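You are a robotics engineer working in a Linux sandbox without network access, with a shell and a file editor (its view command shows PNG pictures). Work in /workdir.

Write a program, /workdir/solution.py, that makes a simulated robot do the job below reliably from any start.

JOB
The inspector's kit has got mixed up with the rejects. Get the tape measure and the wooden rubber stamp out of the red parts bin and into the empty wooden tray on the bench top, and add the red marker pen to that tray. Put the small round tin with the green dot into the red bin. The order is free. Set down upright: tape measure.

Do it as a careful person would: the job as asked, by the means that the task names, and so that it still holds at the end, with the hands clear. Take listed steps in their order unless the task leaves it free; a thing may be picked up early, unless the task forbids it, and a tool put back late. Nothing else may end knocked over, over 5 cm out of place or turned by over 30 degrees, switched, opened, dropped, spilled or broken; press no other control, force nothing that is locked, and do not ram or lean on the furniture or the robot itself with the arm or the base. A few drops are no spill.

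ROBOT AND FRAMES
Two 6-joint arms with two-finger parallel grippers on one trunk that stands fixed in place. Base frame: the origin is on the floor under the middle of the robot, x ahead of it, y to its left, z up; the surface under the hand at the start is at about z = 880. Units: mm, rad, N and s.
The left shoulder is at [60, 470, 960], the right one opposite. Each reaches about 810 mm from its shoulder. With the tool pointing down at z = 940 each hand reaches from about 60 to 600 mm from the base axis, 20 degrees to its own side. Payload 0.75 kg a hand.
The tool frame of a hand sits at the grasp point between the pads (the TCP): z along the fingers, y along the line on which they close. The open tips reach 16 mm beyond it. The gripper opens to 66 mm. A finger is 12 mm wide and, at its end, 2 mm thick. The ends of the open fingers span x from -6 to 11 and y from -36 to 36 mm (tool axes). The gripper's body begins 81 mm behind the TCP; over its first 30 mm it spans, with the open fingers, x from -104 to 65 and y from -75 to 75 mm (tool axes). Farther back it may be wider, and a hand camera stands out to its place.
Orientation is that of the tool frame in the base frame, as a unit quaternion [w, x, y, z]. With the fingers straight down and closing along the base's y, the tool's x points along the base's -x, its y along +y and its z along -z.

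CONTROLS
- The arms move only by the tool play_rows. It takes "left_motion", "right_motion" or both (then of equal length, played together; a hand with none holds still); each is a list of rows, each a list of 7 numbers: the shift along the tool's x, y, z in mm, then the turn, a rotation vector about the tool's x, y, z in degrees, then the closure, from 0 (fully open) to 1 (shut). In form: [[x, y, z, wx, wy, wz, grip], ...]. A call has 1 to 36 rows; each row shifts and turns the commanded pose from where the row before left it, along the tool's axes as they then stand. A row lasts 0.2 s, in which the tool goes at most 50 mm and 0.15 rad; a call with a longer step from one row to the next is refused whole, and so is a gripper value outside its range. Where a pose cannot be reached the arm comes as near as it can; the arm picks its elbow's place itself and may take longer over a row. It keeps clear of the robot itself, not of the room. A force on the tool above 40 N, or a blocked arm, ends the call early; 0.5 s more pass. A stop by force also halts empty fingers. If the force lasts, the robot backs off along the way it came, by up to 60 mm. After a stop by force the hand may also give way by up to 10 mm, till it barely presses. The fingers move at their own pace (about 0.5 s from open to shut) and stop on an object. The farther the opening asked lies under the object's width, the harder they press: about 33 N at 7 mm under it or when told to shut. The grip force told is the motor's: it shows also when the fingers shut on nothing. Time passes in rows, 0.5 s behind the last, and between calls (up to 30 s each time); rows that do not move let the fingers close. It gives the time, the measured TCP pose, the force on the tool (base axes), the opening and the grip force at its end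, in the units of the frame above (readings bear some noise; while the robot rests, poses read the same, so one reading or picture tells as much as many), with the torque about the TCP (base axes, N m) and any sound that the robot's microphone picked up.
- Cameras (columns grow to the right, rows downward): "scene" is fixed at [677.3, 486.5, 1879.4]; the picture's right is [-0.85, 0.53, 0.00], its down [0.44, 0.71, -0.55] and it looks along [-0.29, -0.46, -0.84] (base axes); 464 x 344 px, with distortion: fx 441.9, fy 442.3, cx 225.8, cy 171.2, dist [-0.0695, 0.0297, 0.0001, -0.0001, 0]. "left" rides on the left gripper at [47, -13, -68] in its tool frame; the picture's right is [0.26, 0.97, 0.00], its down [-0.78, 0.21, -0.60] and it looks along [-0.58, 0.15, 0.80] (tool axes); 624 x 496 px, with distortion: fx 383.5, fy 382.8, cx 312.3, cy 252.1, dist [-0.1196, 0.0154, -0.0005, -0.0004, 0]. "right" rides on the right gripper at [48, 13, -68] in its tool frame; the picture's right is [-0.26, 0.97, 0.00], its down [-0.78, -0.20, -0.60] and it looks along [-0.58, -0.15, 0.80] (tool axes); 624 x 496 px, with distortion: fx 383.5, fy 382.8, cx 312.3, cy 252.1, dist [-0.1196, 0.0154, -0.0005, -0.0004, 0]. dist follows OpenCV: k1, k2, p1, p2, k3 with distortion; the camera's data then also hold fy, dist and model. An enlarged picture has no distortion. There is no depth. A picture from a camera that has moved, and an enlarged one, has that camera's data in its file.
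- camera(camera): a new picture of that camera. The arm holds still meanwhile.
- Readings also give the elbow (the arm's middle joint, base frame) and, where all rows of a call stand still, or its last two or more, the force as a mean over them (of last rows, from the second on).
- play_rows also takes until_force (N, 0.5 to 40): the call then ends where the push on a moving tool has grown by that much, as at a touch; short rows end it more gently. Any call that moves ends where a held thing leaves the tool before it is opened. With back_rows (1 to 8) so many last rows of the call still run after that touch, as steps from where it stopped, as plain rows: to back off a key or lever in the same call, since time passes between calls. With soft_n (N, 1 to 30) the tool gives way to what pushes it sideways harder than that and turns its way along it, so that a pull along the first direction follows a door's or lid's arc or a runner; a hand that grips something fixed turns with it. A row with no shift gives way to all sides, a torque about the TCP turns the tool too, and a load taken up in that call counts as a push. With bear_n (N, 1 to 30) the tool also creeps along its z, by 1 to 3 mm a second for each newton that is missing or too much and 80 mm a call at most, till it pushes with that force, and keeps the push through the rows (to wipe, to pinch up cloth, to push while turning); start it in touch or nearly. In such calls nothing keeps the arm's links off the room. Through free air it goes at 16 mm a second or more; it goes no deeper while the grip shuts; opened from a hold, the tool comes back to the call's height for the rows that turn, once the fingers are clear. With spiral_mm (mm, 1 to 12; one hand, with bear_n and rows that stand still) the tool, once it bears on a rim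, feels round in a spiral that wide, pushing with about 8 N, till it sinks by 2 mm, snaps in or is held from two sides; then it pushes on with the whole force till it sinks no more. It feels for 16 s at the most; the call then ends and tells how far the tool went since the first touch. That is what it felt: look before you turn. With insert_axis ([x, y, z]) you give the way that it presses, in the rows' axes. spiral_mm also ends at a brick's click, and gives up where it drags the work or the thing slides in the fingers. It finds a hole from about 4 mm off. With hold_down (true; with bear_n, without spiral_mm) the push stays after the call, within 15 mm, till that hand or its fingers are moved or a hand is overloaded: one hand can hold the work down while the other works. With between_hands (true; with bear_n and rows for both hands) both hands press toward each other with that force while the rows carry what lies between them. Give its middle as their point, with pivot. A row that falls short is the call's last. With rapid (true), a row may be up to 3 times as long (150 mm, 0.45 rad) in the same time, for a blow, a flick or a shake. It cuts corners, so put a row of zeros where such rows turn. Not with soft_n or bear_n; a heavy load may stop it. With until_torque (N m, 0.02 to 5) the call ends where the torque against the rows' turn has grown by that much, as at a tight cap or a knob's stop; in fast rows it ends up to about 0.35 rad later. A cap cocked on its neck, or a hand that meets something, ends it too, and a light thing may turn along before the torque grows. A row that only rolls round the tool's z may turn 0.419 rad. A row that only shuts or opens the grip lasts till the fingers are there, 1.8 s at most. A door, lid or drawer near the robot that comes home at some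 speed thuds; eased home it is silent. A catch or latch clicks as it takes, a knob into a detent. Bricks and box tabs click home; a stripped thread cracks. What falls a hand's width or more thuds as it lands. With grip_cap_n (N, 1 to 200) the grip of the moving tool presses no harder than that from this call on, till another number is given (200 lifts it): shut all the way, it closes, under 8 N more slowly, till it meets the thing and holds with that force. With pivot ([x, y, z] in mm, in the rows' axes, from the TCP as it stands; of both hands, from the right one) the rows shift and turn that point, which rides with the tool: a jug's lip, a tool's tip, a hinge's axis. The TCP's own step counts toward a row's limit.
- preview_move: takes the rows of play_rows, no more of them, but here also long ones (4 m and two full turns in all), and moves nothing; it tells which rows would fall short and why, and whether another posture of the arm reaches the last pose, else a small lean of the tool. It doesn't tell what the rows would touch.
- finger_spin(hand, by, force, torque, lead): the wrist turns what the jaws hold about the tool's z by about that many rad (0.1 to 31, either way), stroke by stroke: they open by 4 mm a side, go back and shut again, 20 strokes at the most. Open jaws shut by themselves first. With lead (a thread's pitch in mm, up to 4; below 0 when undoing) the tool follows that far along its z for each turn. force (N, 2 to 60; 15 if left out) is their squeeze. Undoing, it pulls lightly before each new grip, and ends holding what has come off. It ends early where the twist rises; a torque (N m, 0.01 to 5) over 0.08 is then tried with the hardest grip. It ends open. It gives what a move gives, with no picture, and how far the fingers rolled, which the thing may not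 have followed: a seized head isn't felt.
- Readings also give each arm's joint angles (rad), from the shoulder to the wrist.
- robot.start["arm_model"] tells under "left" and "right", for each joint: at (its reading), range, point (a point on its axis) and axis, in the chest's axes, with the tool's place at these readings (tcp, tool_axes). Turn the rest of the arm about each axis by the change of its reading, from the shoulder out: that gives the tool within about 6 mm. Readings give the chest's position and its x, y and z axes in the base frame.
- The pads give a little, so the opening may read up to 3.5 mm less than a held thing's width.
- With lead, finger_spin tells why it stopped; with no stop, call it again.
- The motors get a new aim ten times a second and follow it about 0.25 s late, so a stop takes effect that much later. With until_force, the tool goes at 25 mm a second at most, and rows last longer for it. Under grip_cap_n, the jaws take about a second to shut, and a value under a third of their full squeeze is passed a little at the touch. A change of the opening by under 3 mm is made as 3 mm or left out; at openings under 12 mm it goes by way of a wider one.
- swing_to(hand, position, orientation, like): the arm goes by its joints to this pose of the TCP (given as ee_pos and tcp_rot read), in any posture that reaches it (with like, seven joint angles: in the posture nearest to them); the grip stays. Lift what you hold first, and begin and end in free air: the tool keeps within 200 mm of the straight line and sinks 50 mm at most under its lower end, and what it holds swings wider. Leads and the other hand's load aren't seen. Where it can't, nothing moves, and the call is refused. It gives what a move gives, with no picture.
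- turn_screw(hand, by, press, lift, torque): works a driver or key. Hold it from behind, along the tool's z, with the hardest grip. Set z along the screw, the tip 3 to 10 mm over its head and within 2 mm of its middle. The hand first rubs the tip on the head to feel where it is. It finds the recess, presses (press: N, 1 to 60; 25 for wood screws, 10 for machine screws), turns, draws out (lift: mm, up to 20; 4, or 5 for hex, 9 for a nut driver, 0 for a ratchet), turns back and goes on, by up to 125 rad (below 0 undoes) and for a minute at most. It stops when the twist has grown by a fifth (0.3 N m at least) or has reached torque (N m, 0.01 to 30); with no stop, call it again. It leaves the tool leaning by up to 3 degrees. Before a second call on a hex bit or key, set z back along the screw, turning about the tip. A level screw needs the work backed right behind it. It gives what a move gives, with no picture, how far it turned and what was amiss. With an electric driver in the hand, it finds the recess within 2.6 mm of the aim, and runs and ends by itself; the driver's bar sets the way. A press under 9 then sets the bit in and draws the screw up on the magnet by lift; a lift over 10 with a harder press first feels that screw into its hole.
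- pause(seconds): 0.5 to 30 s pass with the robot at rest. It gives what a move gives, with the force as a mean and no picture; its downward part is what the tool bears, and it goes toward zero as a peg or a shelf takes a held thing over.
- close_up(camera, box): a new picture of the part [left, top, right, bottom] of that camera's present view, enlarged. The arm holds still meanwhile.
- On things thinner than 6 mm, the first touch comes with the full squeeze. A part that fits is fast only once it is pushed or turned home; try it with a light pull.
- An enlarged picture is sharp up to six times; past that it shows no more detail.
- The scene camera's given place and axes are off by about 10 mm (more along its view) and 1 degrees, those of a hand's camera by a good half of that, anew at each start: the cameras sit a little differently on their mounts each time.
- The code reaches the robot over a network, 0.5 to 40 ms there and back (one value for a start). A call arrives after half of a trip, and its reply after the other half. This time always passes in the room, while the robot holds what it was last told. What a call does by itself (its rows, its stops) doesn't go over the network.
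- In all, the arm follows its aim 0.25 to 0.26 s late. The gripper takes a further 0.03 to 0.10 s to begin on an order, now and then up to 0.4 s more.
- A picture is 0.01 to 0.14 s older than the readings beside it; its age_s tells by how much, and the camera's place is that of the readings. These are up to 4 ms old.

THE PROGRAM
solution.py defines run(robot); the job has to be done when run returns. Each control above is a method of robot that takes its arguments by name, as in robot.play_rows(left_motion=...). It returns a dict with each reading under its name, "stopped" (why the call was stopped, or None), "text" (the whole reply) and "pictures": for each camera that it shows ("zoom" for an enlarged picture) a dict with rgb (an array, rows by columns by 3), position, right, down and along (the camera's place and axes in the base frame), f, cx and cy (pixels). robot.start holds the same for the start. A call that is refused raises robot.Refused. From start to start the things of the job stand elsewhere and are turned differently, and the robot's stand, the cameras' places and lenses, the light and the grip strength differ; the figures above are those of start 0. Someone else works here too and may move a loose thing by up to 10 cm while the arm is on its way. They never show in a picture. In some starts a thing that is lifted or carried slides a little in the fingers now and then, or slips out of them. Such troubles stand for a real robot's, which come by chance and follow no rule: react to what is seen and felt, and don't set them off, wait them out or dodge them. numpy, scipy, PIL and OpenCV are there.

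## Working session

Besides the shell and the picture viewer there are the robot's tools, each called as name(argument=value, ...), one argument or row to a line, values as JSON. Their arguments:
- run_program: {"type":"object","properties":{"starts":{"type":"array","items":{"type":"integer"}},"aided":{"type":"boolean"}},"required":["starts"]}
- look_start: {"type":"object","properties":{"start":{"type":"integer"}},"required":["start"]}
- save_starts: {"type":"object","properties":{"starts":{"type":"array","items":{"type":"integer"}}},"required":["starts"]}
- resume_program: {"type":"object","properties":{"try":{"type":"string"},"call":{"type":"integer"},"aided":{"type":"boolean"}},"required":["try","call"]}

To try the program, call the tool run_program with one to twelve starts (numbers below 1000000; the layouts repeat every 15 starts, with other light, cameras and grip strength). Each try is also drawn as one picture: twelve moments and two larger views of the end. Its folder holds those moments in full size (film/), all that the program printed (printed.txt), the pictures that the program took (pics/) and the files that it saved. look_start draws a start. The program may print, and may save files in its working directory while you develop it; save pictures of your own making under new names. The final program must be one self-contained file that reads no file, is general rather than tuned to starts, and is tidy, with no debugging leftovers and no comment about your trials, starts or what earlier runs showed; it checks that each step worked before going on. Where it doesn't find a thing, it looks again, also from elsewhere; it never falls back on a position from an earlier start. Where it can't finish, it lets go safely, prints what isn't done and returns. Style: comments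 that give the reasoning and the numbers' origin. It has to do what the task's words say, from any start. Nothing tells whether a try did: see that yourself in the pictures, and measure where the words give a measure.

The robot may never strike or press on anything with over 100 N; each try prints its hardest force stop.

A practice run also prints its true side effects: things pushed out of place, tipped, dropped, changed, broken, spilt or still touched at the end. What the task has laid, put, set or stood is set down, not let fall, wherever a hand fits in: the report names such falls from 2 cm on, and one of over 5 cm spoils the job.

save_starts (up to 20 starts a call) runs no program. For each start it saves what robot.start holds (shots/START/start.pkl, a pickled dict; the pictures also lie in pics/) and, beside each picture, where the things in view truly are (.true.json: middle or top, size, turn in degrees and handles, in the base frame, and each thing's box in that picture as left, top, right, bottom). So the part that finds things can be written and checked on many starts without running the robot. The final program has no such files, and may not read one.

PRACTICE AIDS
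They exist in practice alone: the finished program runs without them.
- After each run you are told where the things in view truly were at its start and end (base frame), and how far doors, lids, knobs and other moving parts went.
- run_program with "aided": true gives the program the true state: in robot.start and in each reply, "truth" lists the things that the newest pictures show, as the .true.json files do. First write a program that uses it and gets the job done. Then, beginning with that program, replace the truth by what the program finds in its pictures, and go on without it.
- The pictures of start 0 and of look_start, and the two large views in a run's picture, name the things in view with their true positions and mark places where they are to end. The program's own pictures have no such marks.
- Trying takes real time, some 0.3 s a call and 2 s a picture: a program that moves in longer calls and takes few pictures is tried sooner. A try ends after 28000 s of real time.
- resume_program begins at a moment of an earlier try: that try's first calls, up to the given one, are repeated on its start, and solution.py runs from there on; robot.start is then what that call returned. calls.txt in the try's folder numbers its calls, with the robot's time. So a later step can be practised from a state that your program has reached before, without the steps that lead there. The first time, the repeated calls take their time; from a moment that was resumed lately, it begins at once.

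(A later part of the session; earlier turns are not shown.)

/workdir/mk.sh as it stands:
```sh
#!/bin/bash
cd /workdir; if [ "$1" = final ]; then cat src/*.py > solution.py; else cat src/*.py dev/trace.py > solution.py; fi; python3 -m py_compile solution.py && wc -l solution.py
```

```bash
cd /workdir; cat src/50_plan* src/60_arm*
```

```text
# ---------------------------------------------------------------------------------- planning

ALL_ROUND, LENGTHWISE = np.radians(np.arange(0, 360, 15)), np.array([0, np.pi])
LEANS = np.radians(np.arange(-45, 30, 5))  # beyond +25 degrees the thing is out of the picture
# A thing's width between the pads, the opening for coming down on it, the hand's turns on it,
# and places for the pads' middle with their costs. Tall things are held above their middle, so
# that they hang upright, but deep enough to stay in the fingers if they slide. On flat ones the
# tips stay some 3 mm off the ground.
Grip = namedtuple("Grip", "width opening turns places")
GRIPS = {
    "tape": Grip(32.0, 58.0, LENGTHWISE, {(-2, 0, 35): 0, (-2, 0, 39): 4, (-2, 0, 49): 35}),
    "stamp": Grip(25.5, 50.0, ALL_ROUND, {(0, 0, 46): 0, (0, 0, 52): 10, (0, 0, 58): 14}),
    "pen": Grip(16.0, 44.0, LENGTHWISE, {(3, 0, 8): 0, (-25, 0, 8): 4, (35, 0, 8): 4}),
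    "tin": Grip(52.0, FULL_GAP, ALL_ROUND, {(0, 0, 7.5): 0}),
}
SLIDES = {"tape": 28.0, "stamp": 28.0, "pen": 12.0, "tin": 12.0}  # any more and it is let go
GOALS = {"pen": "tray", "stamp": "tray", "tape": "tray", "tin": "bin"}
# The flat pen goes in before the tall things stand in the way, and the bin is empty when the tin
# comes. Within a stage the order is planned.
STAGES = (("pen",), ("tape", "stamp"), ("tin",))
# Preferred spots in the containers (y toward the left arm), which leave room for the others.
SPOTS = {"pen": (0, -38), "tape": (0, 28), "stamp": (0, 28), "tin": (0, 0)}
LENGTH = np.arange(-90, 91, 12.0)  # places along a container
LEAST_ROOM = 3.0  # the calibrated hand is within about 2 mm of its aim
HOVER = 55.0  # above a grasp, this keeps the tips over every thing's top
RUN_IN = 20.0  # a descent this long has every joint moving against its friction
RELAY_COST = 12.0  # a second grasp is as bad as having only 7 mm of room
Move = namedtuple("Move", "cost name hand grasp spot")


def release_gap(name):
    return min(GRIPS[name].width + 16, FULL_GAP)


def crowding(room):
    """The cost of passing this near to something: it begins at 16 mm and is steep under 9."""
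    cost = (np.maximum(16 - room, 0) / 4) ** 2 + np.maximum(9 - room, 0) ** 2
    return np.where(room < LEAST_ROOM, np.inf, cost)


def strain(hand, tools):
    """A cost that keeps the arm off its limits and the fingers near the vertical."""
    q, reach = inverse(hand, tools)
    cost = (3 * (1 + tools[..., 2, 2]) + (np.maximum(reach - 560, 0) / 17) ** 2
            + (np.maximum(330 - reach, 0) / 30) ** 2 + (np.maximum(0.8 - q[..., 4], 0) / 0.2) ** 2
            + (np.maximum(np.abs(q[..., 5]) - 2.5, 0) / 0.3) ** 2 + 0.05 * np.abs(q[..., 5]))
    return np.where(reachable(hand, tools), cost, np.inf)


def stance_for(name, frame):
    """How a thing that is taken from this pose is set down, with its middle over the origin:
    the tape measure upright, the others as they lie."""
    turn = np.eye(3) if name == "tape" else about(2, -yaw_of(frame)) @ frame[:3, :3]
    lowest = (CORNERS[name] @ turn.T)[:, 2].min()
    return pose(turn, -np.r_[(turn @ MIDDLES[name])[:2], lowest])


class Planner:
    """Chooses grasps, set-downs and ways for moving one thing among all the others."""

    CELL, ORIGIN, SIZE = 2.5, np.array([140.0, -680.0, BENCH_Z]), (224, 544, 152)

    def __init__(self, world, name=None):
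        """Fills a grid over the bench with the distance to the nearest obstacle, up to 30 mm.
        Floors are left out, as fingertips and things are meant to come close to them."""
        self.world, self.name = world, name
        self.field = np.full(self.SIZE, 30, np.float32)
        obstacles = [(frame, solid) for other, frame in world.last_poses.items()
                     if other != name for solid in SHAPES[other][other in LANDMARKS:]]
        if world.anchor is not None:
            obstacles += [(world.anchor, solid) for solid in EQUIPMENT]
        for frame, solid in obstacles:
            corners = apply(frame, solid.corners)
            low, high = self.cell(corners.min(0) - 30), self.cell(corners.max(0) + 30) + 1
            x, y, z = np.ix_(*(start + self.CELL * np.arange(a, b)
                               for start, a, b in zip(self.ORIGIN, low, high)))
            gap = reduce(np.maximum, (np.float32(a * x + b * y) + np.float32(c * z + d)
                                      for a, b, c, d in solid.planes @ inv(frame)))
            part = self.field[tuple(map(slice, low, high))]
            np.minimum(part, gap, out=part)

    def cell(self, points):
        cells = ((points - self.ORIGIN) / self.CELL + 0.5).astype(np.int32)
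        return np.clip(cells, 0, np.array(self.SIZE) - 1)

    def room(self, frames, points):
        """For each frame, how far the points that ride with it stay from all obstacles."""
        return np.concatenate([
            self.field[tuple(self.cell(apply(batch, points)).T)].min(0)
            for batch in np.split(frames, range(200, len(frames), 200))])

    def hand_room(self, tools, gap):
        """The hand's room on its way straight down to the poses, and while it shuts there."""
        rooms = [self.room(raised(tools, height), hand_points(gap)) for height in (0, 25, 50)]
        rooms += [self.room(tools, finger_points(between))
                  for between in np.arange(GRIPS[self.name].width, gap, 12)]
        above_floors = apply(tools, HAND_BODY)[..., 2].min(-1) - BENCH_Z - FLOORS["tray"]
        return np.min(rooms + [above_floors], axis=0)

    def grasps(self, frame):
        """Tool poses that shut the fingers level on the thing, and their costs. The axes are:
        place on the thing, turn, lean."""
        grip = GRIPS[self.name]
        across = about(2, grip.turns)[:, :, 1] @ frame[:3, :3].T
        across = across[np.abs(across[:, 2]) < 0.05]
        yaws = np.arctan2(-across[:, 0], across[:, 1])
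        places = apply(frame, np.array(list(grip.places), float))
        tools = pointing_down(places[:, None, None], yaws[:, None], LEANS) @ pose(place=-PAD)
        return tools, np.array(list(grip.places.values()))[:, None, None]

    def container_spots(self, frame, band=LENGTH):
        """Poses inside its container for the thing taken from a pose, with their costs."""
        goal = GOALS[self.name]
        container = self.world.last_poses[goal]
        if (SHOULDER["left"] - container[:3, 3]) @ container[:3, 1] < 0:
            container = container @ flat_pose(0, 0, 0, np.pi)
        x, y, yaw = combinations(band, np.arange(-48, 49, 8), ALL_ROUND)
        local = flat_pose(x, y, FLOORS[goal], yaw) @ stance_for(self.name, frame)
        inside = (np.abs(apply(local, CORNERS[self.name])[..., :2]) < INSIDE[goal]).all((1, 2))
        spots = container @ local
        cost = np.linalg.norm((np.c_[x, y] - SPOTS[self.name]) * [1, 2], axis=1) / 40
        cost += np.sin(yaw) ** 2 * {"pen": 10, "tape": 3, "stamp": 1, "tin": 0}[self.name]
        if self.name == "tape":  # lengthwise on a single rib of the tray it would lean
            inside &= np.abs(np.cos(yaw)) > 0.3
        # The tray may overhang the bench, and must not be pressed down out there.
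        inside &= (inv(self.world.anchor) @ spots)[:, 0, 3] > BENCH_FRONT + 15
        return spots[inside], cost[inside]

    def bench_spots(self, frame, hands):
        """Poses on the open bench, with costs that keep them near these arms and off the edge."""
        x, y, yaw = combinations(np.arange(BENCH_FRONT + 35, 100, 15), np.arange(-450, 300, 15),
                                 ALL_ROUND[::2])
        local = flat_pose(x, y, 0, yaw) @ stance_for(self.name, frame)
        margin = apply(local, CORNERS[self.name])[..., 0].min(1) - BENCH_FRONT
        spots = self.world.anchor @ local
        far = np.max([np.linalg.norm(spots[:, :3, 3] - SHOULDER[hand], axis=1) for hand in hands], 0)
        free = (margin > 15) & (far < (660 if len(hands) > 1 else 450))
        free[free] = [self.world.container_of(self.name, spot) is None for spot in spots[free]]
        cost = np.maximum(far - 560, 0) / 20 + (np.maximum(60 - margin, 0) / 16) ** 2
        if self.name in ("tape", "pen") and len(hands) > 1:  # a hand leans along their length
            cost += 4 * np.cos(yaw_of(spots)) ** 2
        return spots[free], (cost + distance(spots, frame) / 200)[free]

    def best_set_down(self, hand, frame, grasps, costs, spots, spot_costs):
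        """The cheapest pair of a grasp and a spot, as (cost, grasp, spot). A long roll of the
        wrist between the two poses costs too, as it swings the thing over in a leaning hand."""
        spot_costs = spot_costs + crowding(np.min(
            [self.room(raised(spots, height), SHELLS[self.name]) for height in (0, 60)], axis=0))
        spots, spot_costs = spots[spot_costs < np.inf], spot_costs[spot_costs < np.inf]
        i, j = combinations(np.flatnonzero(costs < np.inf), np.arange(len(spots)))
        tools = spots[j] @ grasps[i]
        roll = inverse(hand, tools)[0][:, 5] - inverse(hand, frame @ grasps)[0][i, 5]
        base = costs[i] + spot_costs[j] + strain(hand, tools) + roll ** 2 * (1.02 + tools[:, 2, 2])
        bound = base.copy()
        fit = bound < np.inf
        bound[fit] += crowding(self.room(tools[fit], HAND_BODY[::30]))  # quick and too lenient
        order, best = np.argsort(bound), (np.inf, None, None)
        for batch in np.split(order, range(50, len(order), 50)):
            if not len(batch) or bound[batch[0]] >= best[0]:
                break
            total = base[batch] + crowding(self.hand_room(tools[batch], release_gap(self.name)))
            if total.min() < best[0]:
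                k = batch[total.argmin()]
                best = total.min(), grasps[i[k]], spots[j[k]]
        return best

    def best_move(self, frame, spots, spot_costs):
        """The hand, the grasp and the spot that serve best to move the thing from a pose."""
        moves = [Move(np.inf, self.name, None, None, None)]
        tools, place_costs = self.grasps(frame)
        for hand in HANDS:
            costs = place_costs + strain(hand, tools)
            fit = costs < np.inf
            if fit.any():
                costs[fit] += crowding(self.hand_room(tools[fit], GRIPS[self.name].opening))
                by_lean = costs.reshape(-1, len(LEANS))  # the best few for each lean will do
                by_lean[by_lean > np.sort(by_lean, 0)[:1 if self.name == "tin" else 4][-1]] = np.inf
                cost, grasp, spot = self.best_set_down(
                    hand, frame, inv(frame) @ tools.reshape(-1, 4, 4), by_lean.ravel(), spots,
                    spot_costs)
                moves.append(Move(cost, self.name, hand, grasp, spot))
        return min(moves, key=lambda move: move.cost)

    @cached_property
    def relays(self):
        """The best moves to the open bench: to where the other hand can take the thing over, and
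        to where the same hand can grip it anew at another lean."""
        frame = self.world.poses[self.name]
        return [self.best_move(frame, *self.bench_spots(frame, hands))
                for hands in (HANDS, ["left" if frame[1, 3] > 0 else "right"])]

    def best_route(self, band):
        """The cost and the moves that take the thing home, directly or by way of the bench."""
        frame = self.world.poses[self.name]
        homes = self.container_spots(frame, band)
        direct = self.best_move(frame, *homes)
        cost, route = direct.cost, [direct]
        for first in self.relays if cost > RELAY_COST else []:
            if first.cost + RELAY_COST < cost:
                second = self.best_move(first.spot, *homes)
                if first.cost + RELAY_COST + second.cost < cost:
                    cost, route = first.cost + RELAY_COST + second.cost, [first, second]
        return cost, route

    def way(self, hand, start, end, body, load):
        """The legs from start to end: up, across and down, as low as leaves 22 mm of room.
        Body and load are points in the tool frame; the load may hang lower than it should."""
        best, lowest = (-np.inf, None), max(start[2, 3], end[2, 3])
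        for extra, pull in zip(*combinations(np.arange(0, max(1210 - lowest, 1), 15), (0, 100))):
            up, down = (shaft(hand, tool, lowest + extra - tool[2, 3]) for tool in (start, end))
            across = path_between(hand, up[-1], down[-1])
            if pull:  # a bow toward the robot, away from the tall equipment
                via = within_reach(hand, pose(place=(-pull, 0, 0)) @ across[len(across) // 2])
                across = path_between(hand, up[-1], via) + path_between(hand, via, down[-1])
            tools = np.array(up[-1:] + across)
            room = self.room(tools, body).min()
            if len(load):
                room = min(room, self.room(tools, load).min(),
                           self.room(raised(tools, -SLIDES[self.name]), load).min() + 12)
            if room > best[0]:
                best = room, (up, across, down[::-1])
            if room >= 22:
                break
        return best[1]


def next_move(world, names):
    """The first move of the cheapest plan for these things; None if none can be moved. Only a
    small part of the tray may be in an arm's reach, and the first thing must not block it for
    the second, so each order is tried with the first thing in each quarter of the tray."""
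    plans = []
    for first, *others in permutations(names):
        planner = Planner(world, first)
        for band in np.split(LENGTH, 4 if others else 1):
            plans.append((*planner.best_route(band), others))
    best = (np.inf, None)
    for cost, route, others in sorted(plans, key=lambda plan: plan[0]):
        if cost < best[0]:
            supposed = world.supposing(route[0].name, route[-1].spot)
            cost += sum(min(Planner(supposed, name).best_route(LENGTH)[0], 1000) for name in others)
            best = min(best, (cost, route[0]), key=lambda plan: plan[0])
    return best[1]


# -------------------------------------------------------------------------------------- arms

# How far a joint trails its command, fitted to the readings: half its dead band, and what each
# mm of the wrist's overhang adds to the shoulder's dead band and to its sag.
SLACK = np.array([0.002, 0.006, 0.005, 0.002, 0.002, 0.002])
SLACK_PER_MM, SAG_PER_MM = np.outer([2.3e-5, -7e-5], [0, 1, 0, 0, 0, 0])


class Setback(Exception):
    """A step did not work out; the thing has to be looked at and planned for anew."""


class Arm:
    """Moves one hand to true poses, making up for its reading errors, sag and friction."""

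    def __init__(self, robot, world, hand):
        self.robot, self.world, self.hand = robot, world, hand
        self.readings = robot.start
        self.aim = self.told  # the commanded pose, from which rows go on
        self.heading = np.zeros(6)  # the way in which each joint went last
        self.offset = np.zeros(6)  # what the joints trail by, beyond the model
        self.offset -= self.lead(self.joints(self.told))
        self.opening = self.gap
        self.carrying = None  # the move whose thing is between the fingers

    @property
    def told(self):
        return told_pose(self.readings, self.hand)

    @property
    def tool(self):
        return self.world.true_tool(self.hand, self.told)

    @property
    def gap(self):
        return self.readings[self.hand + "_finger_gap"]

    def joints(self, told):
        return inverse(self.hand, told)[0]

    def lead(self, q):
        """How far the command has to be ahead of these joint angles."""
        overhang = (about(1, q[1]) @ UPPER_ARM)[0] + FOREARM * np.sin(q[1] + q[2])
        return (self.offset + SAG_PER_MM * overhang
                + self.heading * (SLACK + SLACK_PER_MM * overhang))

    def play(self, steps):
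        """Plays pose steps as rows, and tells why the robot stopped them, if it did."""
        grip = float(np.clip(1 - self.opening / FULL_GAP, 0, 1))
        rows = [[*step[:3, 3].tolist(), *np.degrees(rotvec(step[:3, :3])).tolist(), grip]
                for step in steps]
        for first in range(0, len(rows), 36):
            self.readings = self.robot.play_rows(**{self.hand + "_motion": rows[first:first + 36]})
            if self.readings["stopped"]:
                self.aim = self.told
                return self.readings["stopped"]
        return None

    def steps_along(self, path):
        """The steps of the command that take the joints through true poses."""
        q, steps = self.joints(self.told), []
        for tool in path:
            q, before = self.joints(self.world.told_tool(self.hand, tool)), q
            self.heading = np.where(np.abs(q - before) > 0.001, np.sign(q - before), self.heading)
            aims = [self.joints(self.aim), q + self.lead(q)]
            end = forward(self.hand, aims[1])
            count = int(max(distance(self.aim, end) / 42, angle_between(self.aim, end) / 0.14)) + 1
            for joints in np.linspace(*aims, count + 1)[1:]:
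                aim = forward(self.hand, joints)
                steps.append(inv(self.aim) @ aim)
                self.aim = aim
        return steps + [np.eye(4)]

    def follow(self, path, touching=False):
        """Goes through true poses. With the arm stretched, friction alone reads as up to 36 N
        and may trip the robot's stop at 40 N, so there a stopped move is taken up again."""
        for _ in range(2 if touching else 6):
            stopped = self.play(self.steps_along(path))
            self.check_load()
            q, reach = inverse(self.hand, self.told)
            if not stopped or reach < 560:
                break
            path = path[np.linalg.norm(self.joints(np.array(path)) - self.joints(self.tool),
                                       axis=1).argmin():]
        if not touching:  # in touch, a lag tells nothing about the joints
            if stopped:
                raise Setback(stopped)
            self.offset += self.joints(self.aim) - q - self.lead(q)

    def check_load(self):
        move = self.carrying
        if move and self.gap < GRIPS[move.name].width / 3:
            self.carrying = None
            self.world.lost[move.name] = self.world.resting(move.name, self.tool @ inv(move.grasp))
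            raise Setback(f"the {LABELS[move.name]} slipped out of the fingers")

    def set_opening(self, opening):
        self.opening, tool = opening, self.tool
        if self.play([np.eye(4)] * 2):  # a stop halts the fingers and lets the arm sag
            self.follow([tool, tool], touching=True)

    def reach(self, path, within=None, tries=4):
        """Follows a path; with within, it corrects until the hand is that near the end."""
        self.follow(path)
        for _ in range(tries if within else 0):
            if distance(self.tool, path[-1]) < within and angle_between(self.tool, path[-1]) < 0.02:
                break
            self.follow(path[-1:])

    def move(self, goal, step, within=None, tries=4):
        self.reach(path_between(self.hand, self.tool, within_reach(self.hand, goal), step),
                   within, tries)

    def lift(self, height):
        self.reach(shaft(self.hand, self.tool, height, 8)[1:])

    def travel(self, goal, within=None):
        """Goes to the goal over whatever stands between."""
        move = self.carrying
        load = apply(inv(move.grasp), SHELLS[move.name]) if move else []
        up, across, down = Planner(self.world, move and move.name).way(
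            self.hand, self.tool, goal, hand_points(self.gap), load)
        if distance(up[0], up[-1]) > 5:
            self.reach(up[1:], 6, 2)
        if distance(down[0], down[-1]) > 5:
            self.reach(across, 6, 2)
            self.reach(down[1:], within)
        else:
            self.reach(across + down[-1:], within)

    def nudge(self, height):
        """Shifts the command straight up or down, whatever the hand has done so far."""
        aim, self.aim = self.aim, raised(self.aim, height)
        stopped = self.play([inv(aim) @ self.aim, np.eye(4)])
        self.check_load()
        return stopped

    def touch_down(self, goal, slide):
        """Lowers the load by feel, from RUN_IN above where it would touch if it had slid. The
        force reading is too rough for that, but the arm is soft (about 1.5 N a mm): the load
        stands when the hand stays behind its command. Friction can hold the hand back as well,
        so no joint may turn back on the way, and a touch high up needs three steps of proof."""
        self.follow(shaft(self.hand, raised(goal, slide), RUN_IN, 6)[::-1], touching=True)
        heights = [self.tool[2, 3] + 8] * 3 + [self.tool[2, 3]]
        while heights[-1] > goal[2, 3] - 15 and len(heights) < 30:
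            if self.nudge(-4):
                self.follow([raised(self.tool, -2)], touching=True)
            heights.append(self.tool[2, 3])
            steps = 2 if heights[-1] < goal[2, 3] + 8 else 3
            sunk = heights[-1 - steps] - heights[-1]
            if sunk < 1.25 * steps:
                self.nudge(3 * steps - sunk)  # takes most of the pressure off
                break

    def look(self):
        picture = self.robot.camera(camera=self.hand)["pictures"][self.hand]
        move, load = self.carrying, []
        if move:  # the thing covers the picture from where it should hang to where it may
            held = self.tool @ inv(move.grasp)
            load = [np.vstack(corners) for corners in zip(*(
                bodies_of(move.name, inv(self.tool) @ raised(held, -slide))
                for slide in (0, SLIDES[move.name])))]
        return self.world.observe(self.hand, picture, self.told, self.gap, load)
```

```bash
cd /workdir; cat src/70_job*; cat dev/trace.py; cat dev/tr.sh; cat dev/t8.py
```

```text
# --------------------------------------------------------------------------------------- job

def outlook(x, y, z, degrees, lean=0.0):
    return pointing_down((x, y, z), np.radians(degrees), np.radians(lean))


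def outlook_over(frame):
    """The hand and its pose that bring a place into the open upper part of the picture."""
    x, y = frame[:2, 3]
    hand = "left" if y > 0 else "right"
    return hand, outlook(np.clip(x - 80, 260, 420), np.clip(y + 20 * np.sign(y), -480, 480), 1135, 0)


# Each hand waits before its own shoulder and looks across the bench, above all but the frame.
PARKED = {"left": outlook(320, 430, 1150, -75), "right": outlook(320, -450, 1150, 75)}
TRIES = 12  # grasps for one thing; a fruitless search for it or for a way to grasp it counts as 3


class Job:
    def __init__(self, robot):
        self.robot, self.world = robot, World()
        self.arms = {hand: Arm(robot, self.world, hand) for hand in HANDS}
        self.tries = Counter()
        self.unsettled = set()  # things that were gripped and have not been set down since

    # Looking

    def park(self, hand):
        if distance(self.arms[hand].tool, PARKED[hand]) > 60:
            self.arms[hand].travel(PARKED[hand])

    def go(self, hand, goal, within=None):
        """Takes a hand somewhere, once the other one is out of its way."""
        self.park("right" if hand == "left" else "left")
        self.arms[hand].travel(goal, within)

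    def look(self, hand):
        """Updates all things from the hand's view, those that are known first."""
        view, held = self.arms[hand].look(), [arm.carrying.name for arm in self.arms.values()
                                              if arm.carrying]
        for name in sorted(GOALS, key=lambda name: name not in self.world.poses):
            if name not in held and self.world.anchor is not None:
                self.world.sight(view, name)

    def look_from(self, hand, tool):
        self.go(hand, tool)
        self.look(hand)

    def outlooks(self, names):
        """Places to look from: over where the things were last, across the bench, down into the
        containers, and then over the rest of the bench."""
        yield from [outlook_over(self.world.lost[name]) for name in names if name in self.world.lost]
        yield from PARKED.items()
        for name in LANDMARKS:
            if name in self.world.poses:
                yield outlook_over(self.world.poses[name])
        for x, y, degrees in ((330, 300, 0), (400, 300, 90), (400, 150, -90), (400, 100, 90)):
            yield "left", outlook(x, y, 1140, degrees, -10)
            yield "right", outlook(x, -y, 1140, -degrees, -10)

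    def unknown(self, names):
        return [name for name in names if name not in self.world.poses]

    def survey(self, names, least=0):
        """Looks from one place after another until these things are known."""
        if self.unknown(LANDMARKS):
            self.world.find_landmarks(View(self.robot.camera(camera="scene")["pictures"]["scene"]))
        for count, (hand, tool) in enumerate(self.outlooks(self.unknown(names))):
            if count >= least and not self.unknown(names):
                break
            self.look_from(hand, tool)

    def is_home(self, name):
        frame, goal = self.world.poses.get(name), GOALS[name]
        return (frame is not None and goal in self.world.poses
                and self.world.share_inside(name, frame, goal) > 0.97
                and (name != "tape" or frame[2, 2] > 0.9))

    # Handling

    def pick(self, move):
        """Homes in on the thing by pictures, and shuts the fingers on it."""
        name, arm, world, grip = move.name, self.arms[move.hand], self.world, GRIPS[move.name]
        planned = world.poses[name] @ move.grasp
        self.go(move.hand, raised(planned, HOVER), within=3)
        for _ in range(3):
            if not world.sight(arm.look(), name) or self.unknown(LANDMARKS):
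                world.lose(name)
                raise Setback(f"the {LABELS[name]} is not where it was")
            tool = world.poses[name] @ move.grasp
            if (distance(tool, planned) > 20 or angle_between(tool, planned) > 0.35
                    or Planner(world, name).hand_room(tool[None], grip.opening)[0] < LEAST_ROOM):
                raise Setback(f"the {LABELS[name]} lies otherwise than planned for")
            hover = within_reach(move.hand, raised(tool, HOVER))
            if distance(arm.tool, hover) < 5 and angle_between(arm.tool, hover) < 0.08:
                break
            arm.move(hover, 10, within=3)
        arm.set_opening(grip.opening)
        arm.reach(shaft(move.hand, raised(tool, 14), HOVER - 14, 8)[::-1], within=2, tries=3)
        arm.move(tool, 4, within=2, tries=2)
        world.sight(arm.look(), name)
        if name not in world.poses or distance(arm.tool, world.poses[name] @ move.grasp) > 8:
            raise Setback(f"the {LABELS[name]} is not between the fingers")
        arm.set_opening(0)
        if abs(arm.gap - grip.width) > 6:
            world.lose(name)
            raise Setback(f"the fingers missed the {LABELS[name]}")
        del world.poses[name]
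        arm.carrying = move
        self.unsettled.add(name)
        arm.lift(25)

    def check_spot(self, move):
        """Keeps the spot for a load if it is still free and in reach, or else aims at the best
        other one: in the thing's container, or failing that on the bench."""
        planner, spot = Planner(self.world, move.name), self.spot()
        for spots in (lambda: (spot[None], np.zeros(1)), lambda: planner.container_spots(spot),
                      lambda: planner.bench_spots(spot, [move.hand])):
            best = planner.best_set_down(move.hand, spot, move.grasp[None], np.zeros(1), *spots())
            if best[0] < np.inf:
                self.aim_at(move.name, best[2])
                return

    def put(self, hand):
        """Carries the load to its spot, checks the spot by a picture, and sets the load down."""
        arm = self.arms[hand]
        move = arm.carrying

        def above_spot():
            return raised(self.spot() @ move.grasp, SLIDES[move.name] + RUN_IN)

        self.go(hand, above_spot(), within=4)
        for _ in range(3):
            self.look(hand)
            self.survey(LANDMARKS)
            self.check_spot(move)
            hover = within_reach(hand, above_spot())
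            if distance(arm.tool, hover) < 10 and angle_between(arm.tool, hover) < 0.15:
                break
            self.go(hand, above_spot(), within=4)
        self.release(arm, self.spot())
        self.look(hand)

    def aim_at(self, name, spot):
        """Notes a spot relative to a container, whose pose is corrected with every picture."""
        self.ground = self.world.container_of(name, spot) or "bin"
        self.local_spot = inv(self.world.last_poses[self.ground]) @ spot

    def spot(self):
        return self.world.last_poses[self.ground] @ self.local_spot

    def release(self, arm, spot):
        """Sets the load down on a spot below it, and draws the fingers up clear of it."""
        move = arm.carrying
        arm.touch_down(spot @ move.grasp, SLIDES[move.name])
        self.world.settle(move.name, spot)
        self.unsettled.discard(move.name)
        arm.carrying = None
        arm.set_opening(release_gap(move.name))
        arm.lift(HOVER + 10)
        arm.set_opening(FULL_GAP)

    def free_hands(self):
        """Ends with both hands open and clear. A load is set down, never let fall."""
        for hand, arm in self.arms.items():
            if arm.carrying:
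                self.put(hand)
            elif arm.opening < FULL_GAP:
                arm.set_opening(max(arm.opening, min(arm.gap + 16, FULL_GAP)))
                arm.lift(HOVER + 10)
                arm.set_opening(FULL_GAP)

    # The whole

    def next_move(self):
        """What to do next; None if nothing is left that can be done. A thing that fell into its
        container is taken up and set down properly, if the hand gets at it there."""
        for stage in STAGES:
            while True:
                names = [name for name in stage if self.tries[name] < TRIES
                         and (name in self.unsettled or not self.is_home(name))]
                if not names:
                    break
                self.survey([*LANDMARKS, *names])
                if self.unknown(LANDMARKS):
                    return None
                names = [name for name in names if name in self.unsettled or not self.is_home(name)]
                move = next_move(self.world, [name for name in names if name in self.world.poses])
                if move:
                    return move
                for name in names:
                    self.tries[name] += 3
                    if name in self.world.poses:  # it may lie otherwise than it seemed
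                        self.look_from(*outlook_over(self.world.poses[name]))
        return None

    def work(self):
        self.survey([*LANDMARKS, *GOALS], least=4)
        inspected = False
        for _ in range(5 * TRIES):
            try:
                self.free_hands()
                move = self.next_move()
                if move:
                    inspected = False
                    self.tries[move.name] += 1
                    self.aim_at(move.name, move.spot)
                    self.pick(move)
                    self.put(move.hand)
                elif inspected or self.unknown(LANDMARKS):
                    break
                else:
                    for name in LANDMARKS:
                        self.look_from(*outlook_over(self.world.last_poses[name]))
                    inspected = True
            except (Setback, self.robot.Refused) as setback:
                print(setback)

    def wind_up(self):
        """Puts down what is still held right where it is, and draws both hands back."""
        for hand, arm in self.arms.items():
            try:
                if arm.carrying:
                    held = arm.tool @ inv(arm.carrying.grasp)
                    self.release(arm, self.world.resting(arm.carrying.name, held))
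                self.park(hand)
            except (Setback, self.robot.Refused) as setback:
                print(setback)


def run(robot):
    job = Job(robot)
    job.work()
    job.wind_up()
    for name, goal in GOALS.items():
        if not job.is_home(name):
            print(f"Not done: the {LABELS[name]} was not seen in its place in the {goal}.")


# ======================================================================= DEV ONLY
import pickle as _pk, time as _time, traceback as _tb, os as _os
_TN={'tape':'tape','stamp':'stamp','pen':'marker','tin':'desiccant','bin':'reject bin','tray':'empty wooden'}
_log=open('trace.txt','w'); _calls=[]; _state={'n':0,'truth':{},'pic':0}
np.set_printoptions(suppress=True,linewidth=220,precision=1)
def _say(*a): print(f"[{_state['n']}]",*a,file=_log,flush=True)
def _desc(t): return f"{t[:3,3].round(1)} yaw{(np.degrees(np.arctan2(t[1,1],t[0,1]))+90)%360-180:.0f} lean{-np.degrees(np.arcsin(t[2,0])):.0f} side{np.degrees(np.arcsin(t[2,1])):.0f}"
def _inhand(t,r):
    for h,a in _state.get('arms',{}).items():
        if a.carrying and _TN[a.carrying.name] in t['name'] and h+'_ee_pos' in r:
            T=a.world.true_tool(h,told_pose(r,h))@inv(a.carrying.grasp); m=middle_of(a.carrying.name,T)
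            return ['| held-model',(np.array(t['centre'])-m).round(),f"tilt {np.degrees(np.arccos(min(T[2,2],1))):.0f} gap {r[h+'_finger_gap']}"]
    return []
_wrapped_job=Job.__init__
def _jinit(s,r): _wrapped_job(s,r); _state['arms']=s.arms
Job.__init__=_jinit
class _Robot:
    def __init__(s,r): s.r=r; s.start=r.start; s.Refused=r.Refused; _calls.append(('start',None,r.start))
    def __getattr__(s,k):
        def f(**kw):
            _state['n']+=1; r=getattr(s.r,k)(**kw); _calls.append((k,kw,r))
            if r.get('stopped'): _say('STOPPED',r['stopped'][:110])
            for l in r['text'].split('\n'):
                if not any(l.startswith(p) for p in('time','left_','right_','chest','left joints','right joints','stops so far','stopped in')) and l.strip() and k!='camera': _say('TEXT',l[:200])
            if r.get('truth'):
                for t in r['truth']:
                    for n,key in _TN.items():
                        if key in t['name'] and 'centre' in t:
                            v=(t['centre'],t['yaw'],t['tilt'],t['foot_top_z'][0])
                            if _state['truth'].get(n)!=v: _say('   TRUTH',n,*v,*_inhand(t,r))
                            _state['truth'][n]=v
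            return r
        return f
def _wrap(cls,name,before=None,after=None):
    old=getattr(cls,name)
    def new(s,*a,**k):
        if before: before(s,*a,**k)
        try: r=old(s,*a,**k)
        except Setback as e:
            if not getattr(e,'told',0): _say('SETBACK',name,e); e.told=1
            raise
        if after: after(s,r,*a,**k)
        return r
    setattr(cls,name,new)
def _flush():
    if 'view' not in _state: return
    v,w,n=_state.pop('view'); im=((255*np.clip(v.rgb[:,:,::-1]/255.,0,1)**0.7).astype(np.uint8)*v.valid[...,None]).copy()
    for name,f in _state.get('poses',{}).items():
        for u in v.project(v.outline(bodies_of(name,f),4)[0]): cv2.circle(im,tuple(np.round(u).astype(int).tolist()),1,(0,255,0),-1)
    cv2.putText(im,f'{n} {v.hand}',(8,26),0,0.9,(0,255,255),2); _os.makedirs('ov',exist_ok=True); cv2.imwrite(f'ov/{n:04d}.jpg',im)
def _looked(s,v):
    _flush(); w=s.world; _state['view']=(v,w,_state['n']); _state['poses']=dict(w.poses); fit=getattr(w,'fit',np.zeros(1))
    _say('look',s.hand,_desc(s.tool),f'gap {s.gap} n={len(fit)} med={np.median(abs(fit)) if len(fit) else 0:.2f}',*[f"{n} {w.poses[n][:2,3].round(1)} {np.degrees(yaw_of(w.poses[n])):.0f}" if n in w.poses else 'NO '+n for n in LANDMARKS])
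    pk=[(_state['n'],s.hand,s.gap,_pk.dumps({**{k:x for k,x in vars(w).items() if k!='best'},'told':s.told,'carrying':s.carrying and tuple(s.carrying),'truth':dict(_state['truth'])}))]; _calls.append(('world',pk,None))
def _sighted(s,r,v,name,*a,**k):
    f=s.poses.get(name); _state['poses']=dict(s.poses)
    if r: _say('   sight',name,middle_of(name,f).round(1),f'{np.degrees(yaw_of(f)):.0f} tilt {np.degrees(np.arccos(min(f[2,2],1))):.0f}',_state.pop('q',''),_state.pop('found',''))
    elif f is None: _say('   missing',name)
    _state.pop('q',''); _state.pop('found','')
_wrap(Arm,'look',after=_looked); _wrap(World,'sight',after=_sighted)
_wrap(World,'refine',after=lambda s,r,*a:_state.setdefault('q',f'q{r.quality:.2f} s{r.share:.2f}'))
_wrap(World,'find',after=lambda s,r,*a:_state.update(found=f'FOUND q{r.quality:.2f}' if r.frame is not None else ''))
_wrap(World,'has_moved',after=lambda s,r,v,n:r and _say('MOVED',n))
_wrap(World,'find_landmarks',after=lambda s,r,v:(_say('landmarks',*[f"{n} {s.poses[n][:2,3].round(1)} {np.degrees(yaw_of(s.poses[n])):.0f}" for n in LANDMARKS if n in s.poses]),_state.pop('q',''),_state.pop('found','')))
_wrap(Arm,'reach',lambda s,*a,**k:_state.update(m=_state['n']),lambda s,r,p,*a,**k:_say('move',s.hand,_desc(p[-1]),'err',(s.tool[:3,3]-p[-1][:3,3]).round(1),f"{np.degrees(angle_between(s.tool,p[-1])):.1f}deg calls {_state['n']-_state['m']} gap {s.gap} F",np.round(s.readings[s.hand+'_contact_force'])))
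_wrap(Arm,'set_opening',after=lambda s,r,o:_say('opening',s.hand,o,'->',s.gap,s.readings[s.hand+'_finger_force']))
_wrap(Job,'pick',lambda s,m:_say('=== PICK',m.name,m.hand,f'cost {m.cost:.0f} z{apply(m.grasp,PAD[None])[0,2]:.0f} spot',m.spot[:3,3])); _wrap(Job,'put',lambda s,h:_say('=== PUT',h))
_wrap(Arm,'touch_down',after=lambda s,r,g,*a:(_say('touch',s.hand,'err',(s.tool[:3,3]-g[:3,3]).round(1),f"{np.degrees(angle_between(s.tool,g)):.1f}deg"),))
_wrap(Job,'free_hands'); _wrap(Job,'next_move'); _wrap(Job,'wind_up',lambda s:_say('=== END')); _wrap(Job,'look_from')
_run=run
def run(robot):
    t=_time.time()
    try: _run(_Robot(robot))
    except Exception: _say(_tb.format_exc()); print(_tb.format_exc()[-600:])
    finally:
        _flush(); _say('end',round(_time.time()-t),'s'); _pk.dump(_calls,open('calls.pkl','wb'))
#!/bin/bash
sed -E 's/ +/ /g' /workdir/runs/$1/trace.txt | awk -F'[][]' -v a=$2 -v b=$3 '$2>=a && $2<=b' | grep -v "${4:-XXXX}" | sed -E 's/ calls [0-9]+//; s/stopped in row//; s/the force on.*/force/' | cut -c1-${5:-140}
from common import *
import json, cat
from multiprocessing import Pool
np.set_printoptions(suppress=True,linewidth=200,precision=1)
TN={'tape':'tape','stamp':'stamp','pen':'marker','tin':'desiccant','bin':'reject bin','tray':'empty wooden'}
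def layout(s):
    T={}
    for f in glob.glob(f'/workdir/shots/{s}/pics/*.true.json'):
        j=json.load(open(f)); j=j if isinstance(j,list) else j.get('things',j)
        for n,k in TN.items():
            t=tr({'truth':j},k)
            if t: T[n]=(*t['centre'][:2],t['yaw'])
    T['bin']=(T['tape'][0]+40,T['tape'][1],-90); T['stamp']=(T['tape'][0]+85,T['tape'][1],-90)
    T.setdefault('tray',(420,-130,-90))
    w=World()
    for n in ('bin','tray'): w.poses[n]=flat_pose(*T[n][:2],880,np.radians(T[n][2]+90))
    for n in LABELS: w.poses[n]=w.resting(n,flat_pose(*T[n][:2],880,np.radians(T[n][2])))
    return w
def plan(s):
    w=layout(s); t0=time.time(); out=[]
    for stage in STAGES:
        for k in range(5):
            todo=[n for n in stage if w.container_of(n,w.poses[n])!=GOALS[n]]
            if not todo: break
            m=next_move(w,todo)
            if m is None: out.append(f'NO PLAN {todo}'); break
            n,h=m.name,m.hand; p=Planner(w,n); a,b=w.poses[n]@m.grasp,m.spot@m.grasp
            via='' if w.container_of(n,m.spot) else f' BENCH{m.spot[:2,3].round()}{np.degrees(yaw_of(m.spot)):.0f}'
            out.append(f"{n} {h[0]}{via} c{m.cost:.0f} z{apply(m.grasp,PAD[None])[0,2]:.0f} l{-np.degrees(np.arcsin(a[2,0])):.0f} rm{p.hand_room(a[None],GRIPS[n].opening)[0]:.0f}/{p.hand_room(b[None],release_gap(n))[0]:.0f}/{p.room(m.spot[None],SHELLS[n])[0]:.0f} r{inverse(h,a)[1]:.0f}/{inverse(h,b)[1]:.0f} p{inverse(h,a)[0][4]:.1f}/{inverse(h,b)[0][4]:.1f}")
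            w.poses[n]=m.spot
    return f"{s} "+' | '.join(o for o in out if not (o.startswith('pen') and int(o.split()[2][1:])<4))+f' {time.time()-t0:.0f}s'
if __name__=='__main__':
    for a in sys.argv[2:]: exec(a)
    with Pool(2) as P:
        for l in P.imap(plan,eval(sys.argv[1])): print(l,flush=True)
```

```bash
cd /workdir; cp -r src src_v2; python3 - <<'E'
import re
p='src/50_plan.py'; s=open(p).read()
s=s.replace('''        if self.name in ("tape", "pen") and len(hands) > 1:  # a hand leans along their length
''','''        if self.name in ("tape", "pen"):  # a hand leans along their length
''')
open(p,'w').write(s)
E
./mk.sh; cd dev; cat common.py | head -30; time OMP_NUM_THREADS=1 python3 t8.py '[0,3,4,10,11,12,14,8]'
```

```text
1692 solution.py
import sys, pickle, time, glob
sys.path.insert(0,'/workdir/dev')
src=''.join(open(f).read() for f in sorted(glob.glob('/workdir/src/*.py')))
open('/workdir/dev/cat.py','w').write(src)
from cat import *
def grid(ims,n,scale=1,path='/workdir/viz/a.png'):
    H=max(i.shape[0] for i in ims);W=max(i.shape[1] for i in ims)
    ims=[np.pad(i,((0,H-i.shape[0]),(0,W-i.shape[1]),(0,0))) for i in ims]; ims+=[np.zeros_like(ims[0])]*(-len(ims)%n)
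    g=np.vstack([np.hstack(ims[k:k+n]) for k in range(0,len(ims),n)])
    cv2.imwrite(path,cv2.resize(g,None,fx=scale,fy=scale,interpolation=cv2.INTER_AREA))
def bgr(v): return ((255*np.clip(v.rgb[:,:,::-1]/255.,0,1)**0.7).astype(np.uint8)*v.valid[...,None]).copy()
def draw(v,bodies,im=None,col=(0,255,0),spacing=3):
    if im is None: im=bgr(v)
    X,N=v.outline(bodies,spacing)
    for u in v.project(X): cv2.circle(im,tuple(np.round(u).astype(int)),0,col,-1)
    return im
def tr(r,name,key='centre'):
    for t in r['truth']:
        if name in t['name'] and key in t: return t
np.set_printoptions(suppress=True,linewidth=200,precision=2)
_C={}
def load(run):
    if run not in _C: _C.clear(); _C[run]=pickle.load(open(f'/workdir/runs/{run}/calls.pkl','rb'))
    return _C[run]
def looks(run): return [kw[0][0] for k,kw,r in load(run) if k=='world']
def replay(run,n):
    """world and view just after look n"""
    C=load(run)
    for i,(k,kw,r) in enumerate(C):
        if k=='world' and kw[0][0]==n:
0 stamp l c24 z58 l-25 rm10/15/15 r536/589 p1.2/1.3 | tape l BENCH[285. -65.]-90 c18 z39 l-5 rm15/10/21 r523/583 p1.3/1.5 | tape r c9 z35 l20 rm9/12/10 r435/545 p0.9/1.1 | tin l c4 z7 l10 rm30/9/27 r330/564 p1.0/1.6 20s
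3 tape l BENCH[375. 235.]-90 c1 z35 l-5 rm15/15/30 r555/438 p1.5/1.2 | tape l c15 z35 l-45 rm28/10/8 r341/588 p0.9/1.1 | stamp l BENCH[420. 220.]-120 c2 z46 l10 rm12/17/30 r570/442 p1.4/1.0 | stamp l c7 z46 l25 rm30/12/13 r426/583 p1.0/1.1 | tin l c4 z7 l10 rm30/9/27 r331/548 p1.0/1.3 27s
4 tape l BENCH[375. 235.]-90 c1 z35 l-5 rm15/15/24 r555/438 p1.5/1.2 | tape l c8 z35 l-45 rm28/15/14 r341/577 p0.9/1.3 | stamp l c39 z58 l-30 rm7/7/14 r547/590 p1.3/1.2 | tin l c4 z7 l10 rm30/9/27 r330/540 p0.9/1.2 30s
10 tape l BENCH[435. 235.]-90 c1 z35 l-5 rm15/15/24 r555/483 p1.5/1.3 | tape l c15 z35 l-45 rm21/10/8 r397/588 p1.0/1.1 | stamp l BENCH[435. 235.]0 c2 z46 l-10 rm12/17/16 r563/488 p1.4/1.4 | stamp l c12 z46 l-45 rm21/17/8 r400/574 p1.0/1.1 | tin l c5 z7 l20 rm20/11/12 r388/524 p0.8/1.1 31s
11 stamp l BENCH[390. 190.]-150 c2 z46 l10 rm12/24/20 r566/448 p1.4/1.1 | stamp l c6 z46 l-45 rm30/17/20 r408/577 p1.1/0.7 | tape l BENCH[285. -65.]-90 c18 z39 l-5 rm15/10/21 r523/583 p1.3/1.5 | tape r c1 z35 l5 rm18/18/17 r482/472 p1.2/1.2 | tin l c4 z7 l10 rm18/9/27 r424/540 p0.9/1.2 35s
12 stamp l c11 z46 l-15 rm10/15/12 r569/591 p1.4/1.4 | tape r c48 z49 l-20 rm8/20/15 r590/497 p1.3/1.0 | tin l c4 z7 l10 rm21/9/27 r390/540 p0.9/1.2 16s
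14 stamp l BENCH[420. 220.]-120 c2 z46 l10 rm12/17/30 r570/442 p1.4/1.0 | stamp l c8 z46 l-45 rm30/15/11 r355/579 p0.8/0.7 | tape l BENCH[300. -65.]90 c16 z35 l-5 rm15/8/23 r555/591 p1.5/1.5 | tape r c1 z35 l5 rm18/18/15 r486/468 p1.2/1.2 | tin l c4 z7 l10 rm30/9/27 r330/564 p1.0/1.6 36s
8 tape l BENCH[375. 285.]-90 c1 z35 l-5 rm15/15/30 r518/411 p1.4/1.2 | tape l c6 z35 l-45 rm29/14/22 r332/578 p1.0/1.2 | stamp l c8 z46 l15 rm9/16/13 r516/578 p1.1/1.4 | tin l BENCH[435. 270.]-120 c2 z7 l-25 rm14/21/30 r397/407 p0.7/1.0 | tin l c5 z8 l15 rm15/9/19 r399/498 p0.8/1.1 26s
real	1m52.248s
user	3m35.895s
sys	0m3.616s
```

```bash
cd /workdir/dev; time OMP_NUM_THREADS=1 python3 t8.py '[12,4,1,5,2,9,13,6,7]' 'GRIPS["tape"].places[(-2,0,49)]=200'
```

```text
12 stamp l c32 z52 l-25 rm7/8/23 r554/593 p1.3/1.2 | tape l BENCH[375. 235.]-90 c1 z35 l-5 rm15/15/30 r555/438 p1.5/1.2 | tape l c22 z35 l-40 rm30/10/6 r348/575 p0.9/1.4 | tin l c4 z7 l10 rm21/9/27 r390/540 p0.9/1.2 15s
4 tape l BENCH[375. 235.]-90 c1 z35 l-5 rm15/15/24 r555/438 p1.5/1.2 | tape l c8 z35 l-45 rm28/15/14 r341/577 p0.9/1.3 | stamp l c39 z58 l-30 rm7/7/14 r547/590 p1.3/1.2 | tin l c4 z7 l10 rm30/9/27 r330/540 p0.9/1.2 30s
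1 tape l BENCH[380. 360.]-90 c1 z35 l-5 rm15/30/18 r550/383 p1.5/1.2 | tape l c7 z35 l-40 rm29/12/17 r341/575 p1.1/1.0 | stamp l c5 z46 l15 rm10/22/14 r563/573 p1.3/1.3 | tin l c4 z7 l10 rm30/9/27 r400/542 p0.9/1.3 17s
5 tape l c8 z35 l-5 rm15/10/16 r550/593 p1.5/1.6 | stamp l c15 z46 l-15 rm10/11/8 r567/588 p1.4/1.4 | tin l c4 z7 l10 rm30/9/27 r330/542 p0.9/1.3 11s
2 tape l c10 z35 l-5 rm15/10/10 r518/588 p1.4/1.6 | stamp l c9 z46 l15 rm9/16/12 r516/574 p1.1/1.3 | tin l c4 z7 l10 rm30/9/27 r328/537 p1.1/1.5 10s
9 tape l BENCH[375. 285.]-90 c1 z35 l-5 rm15/15/16 r518/411 p1.4/1.2 | tape l c7 z35 l-45 rm14/14/22 r332/578 p1.0/1.2 | stamp l c8 z46 l15 rm9/16/13 r516/578 p1.1/1.4 | tin l c4 z7 l10 rm20/9/27 r332/514 p1.0/1.2 25s
13 tape l c7 z35 l-5 rm15/12/13 r518/588 p1.4/1.5 | stamp l c10 z46 l-15 rm10/15/12 r533/593 p1.3/1.4 | tin l BENCH[450. 270.]-30 c2 z7 l-20 rm20/24/30 r408/397 p0.7/0.8 | tin l c5 z7 l20 rm20/11/12 r403/491 p0.8/1.0 12s
6 tape l BENCH[375. 235.]-90 c1 z35 l-5 rm15/15/30 r555/438 p1.5/1.2 | tape l c8 z35 l-45 rm24/12/13 r341/580 p0.9/1.1 | stamp l c8 z46 l15 rm9/15/12 r549/576 p1.2/1.3 | tin l c4 z7 l10 rm30/9/27 r335/540 p0.8/1.2 22s
7 tape l c3 z35 l-5 rm15/15/18 r483/576 p1.3/1.5 | stamp l c6 z46 l15 rm10/14/18 r505/586 p1.2/1.4 | tin l c4 z7 l10 rm20/9/27 r367/483 p1.1/1.1 9s
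real	1m17.336s
user	2m26.544s
sys	0m3.032s
```

```bash
cd /workdir; sed -i 's/(-2, 0, 49): 35})/(-2, 0, 49): 60})/' src/50_plan.py; ./mk.sh
```

```text
1692 solution.py
```

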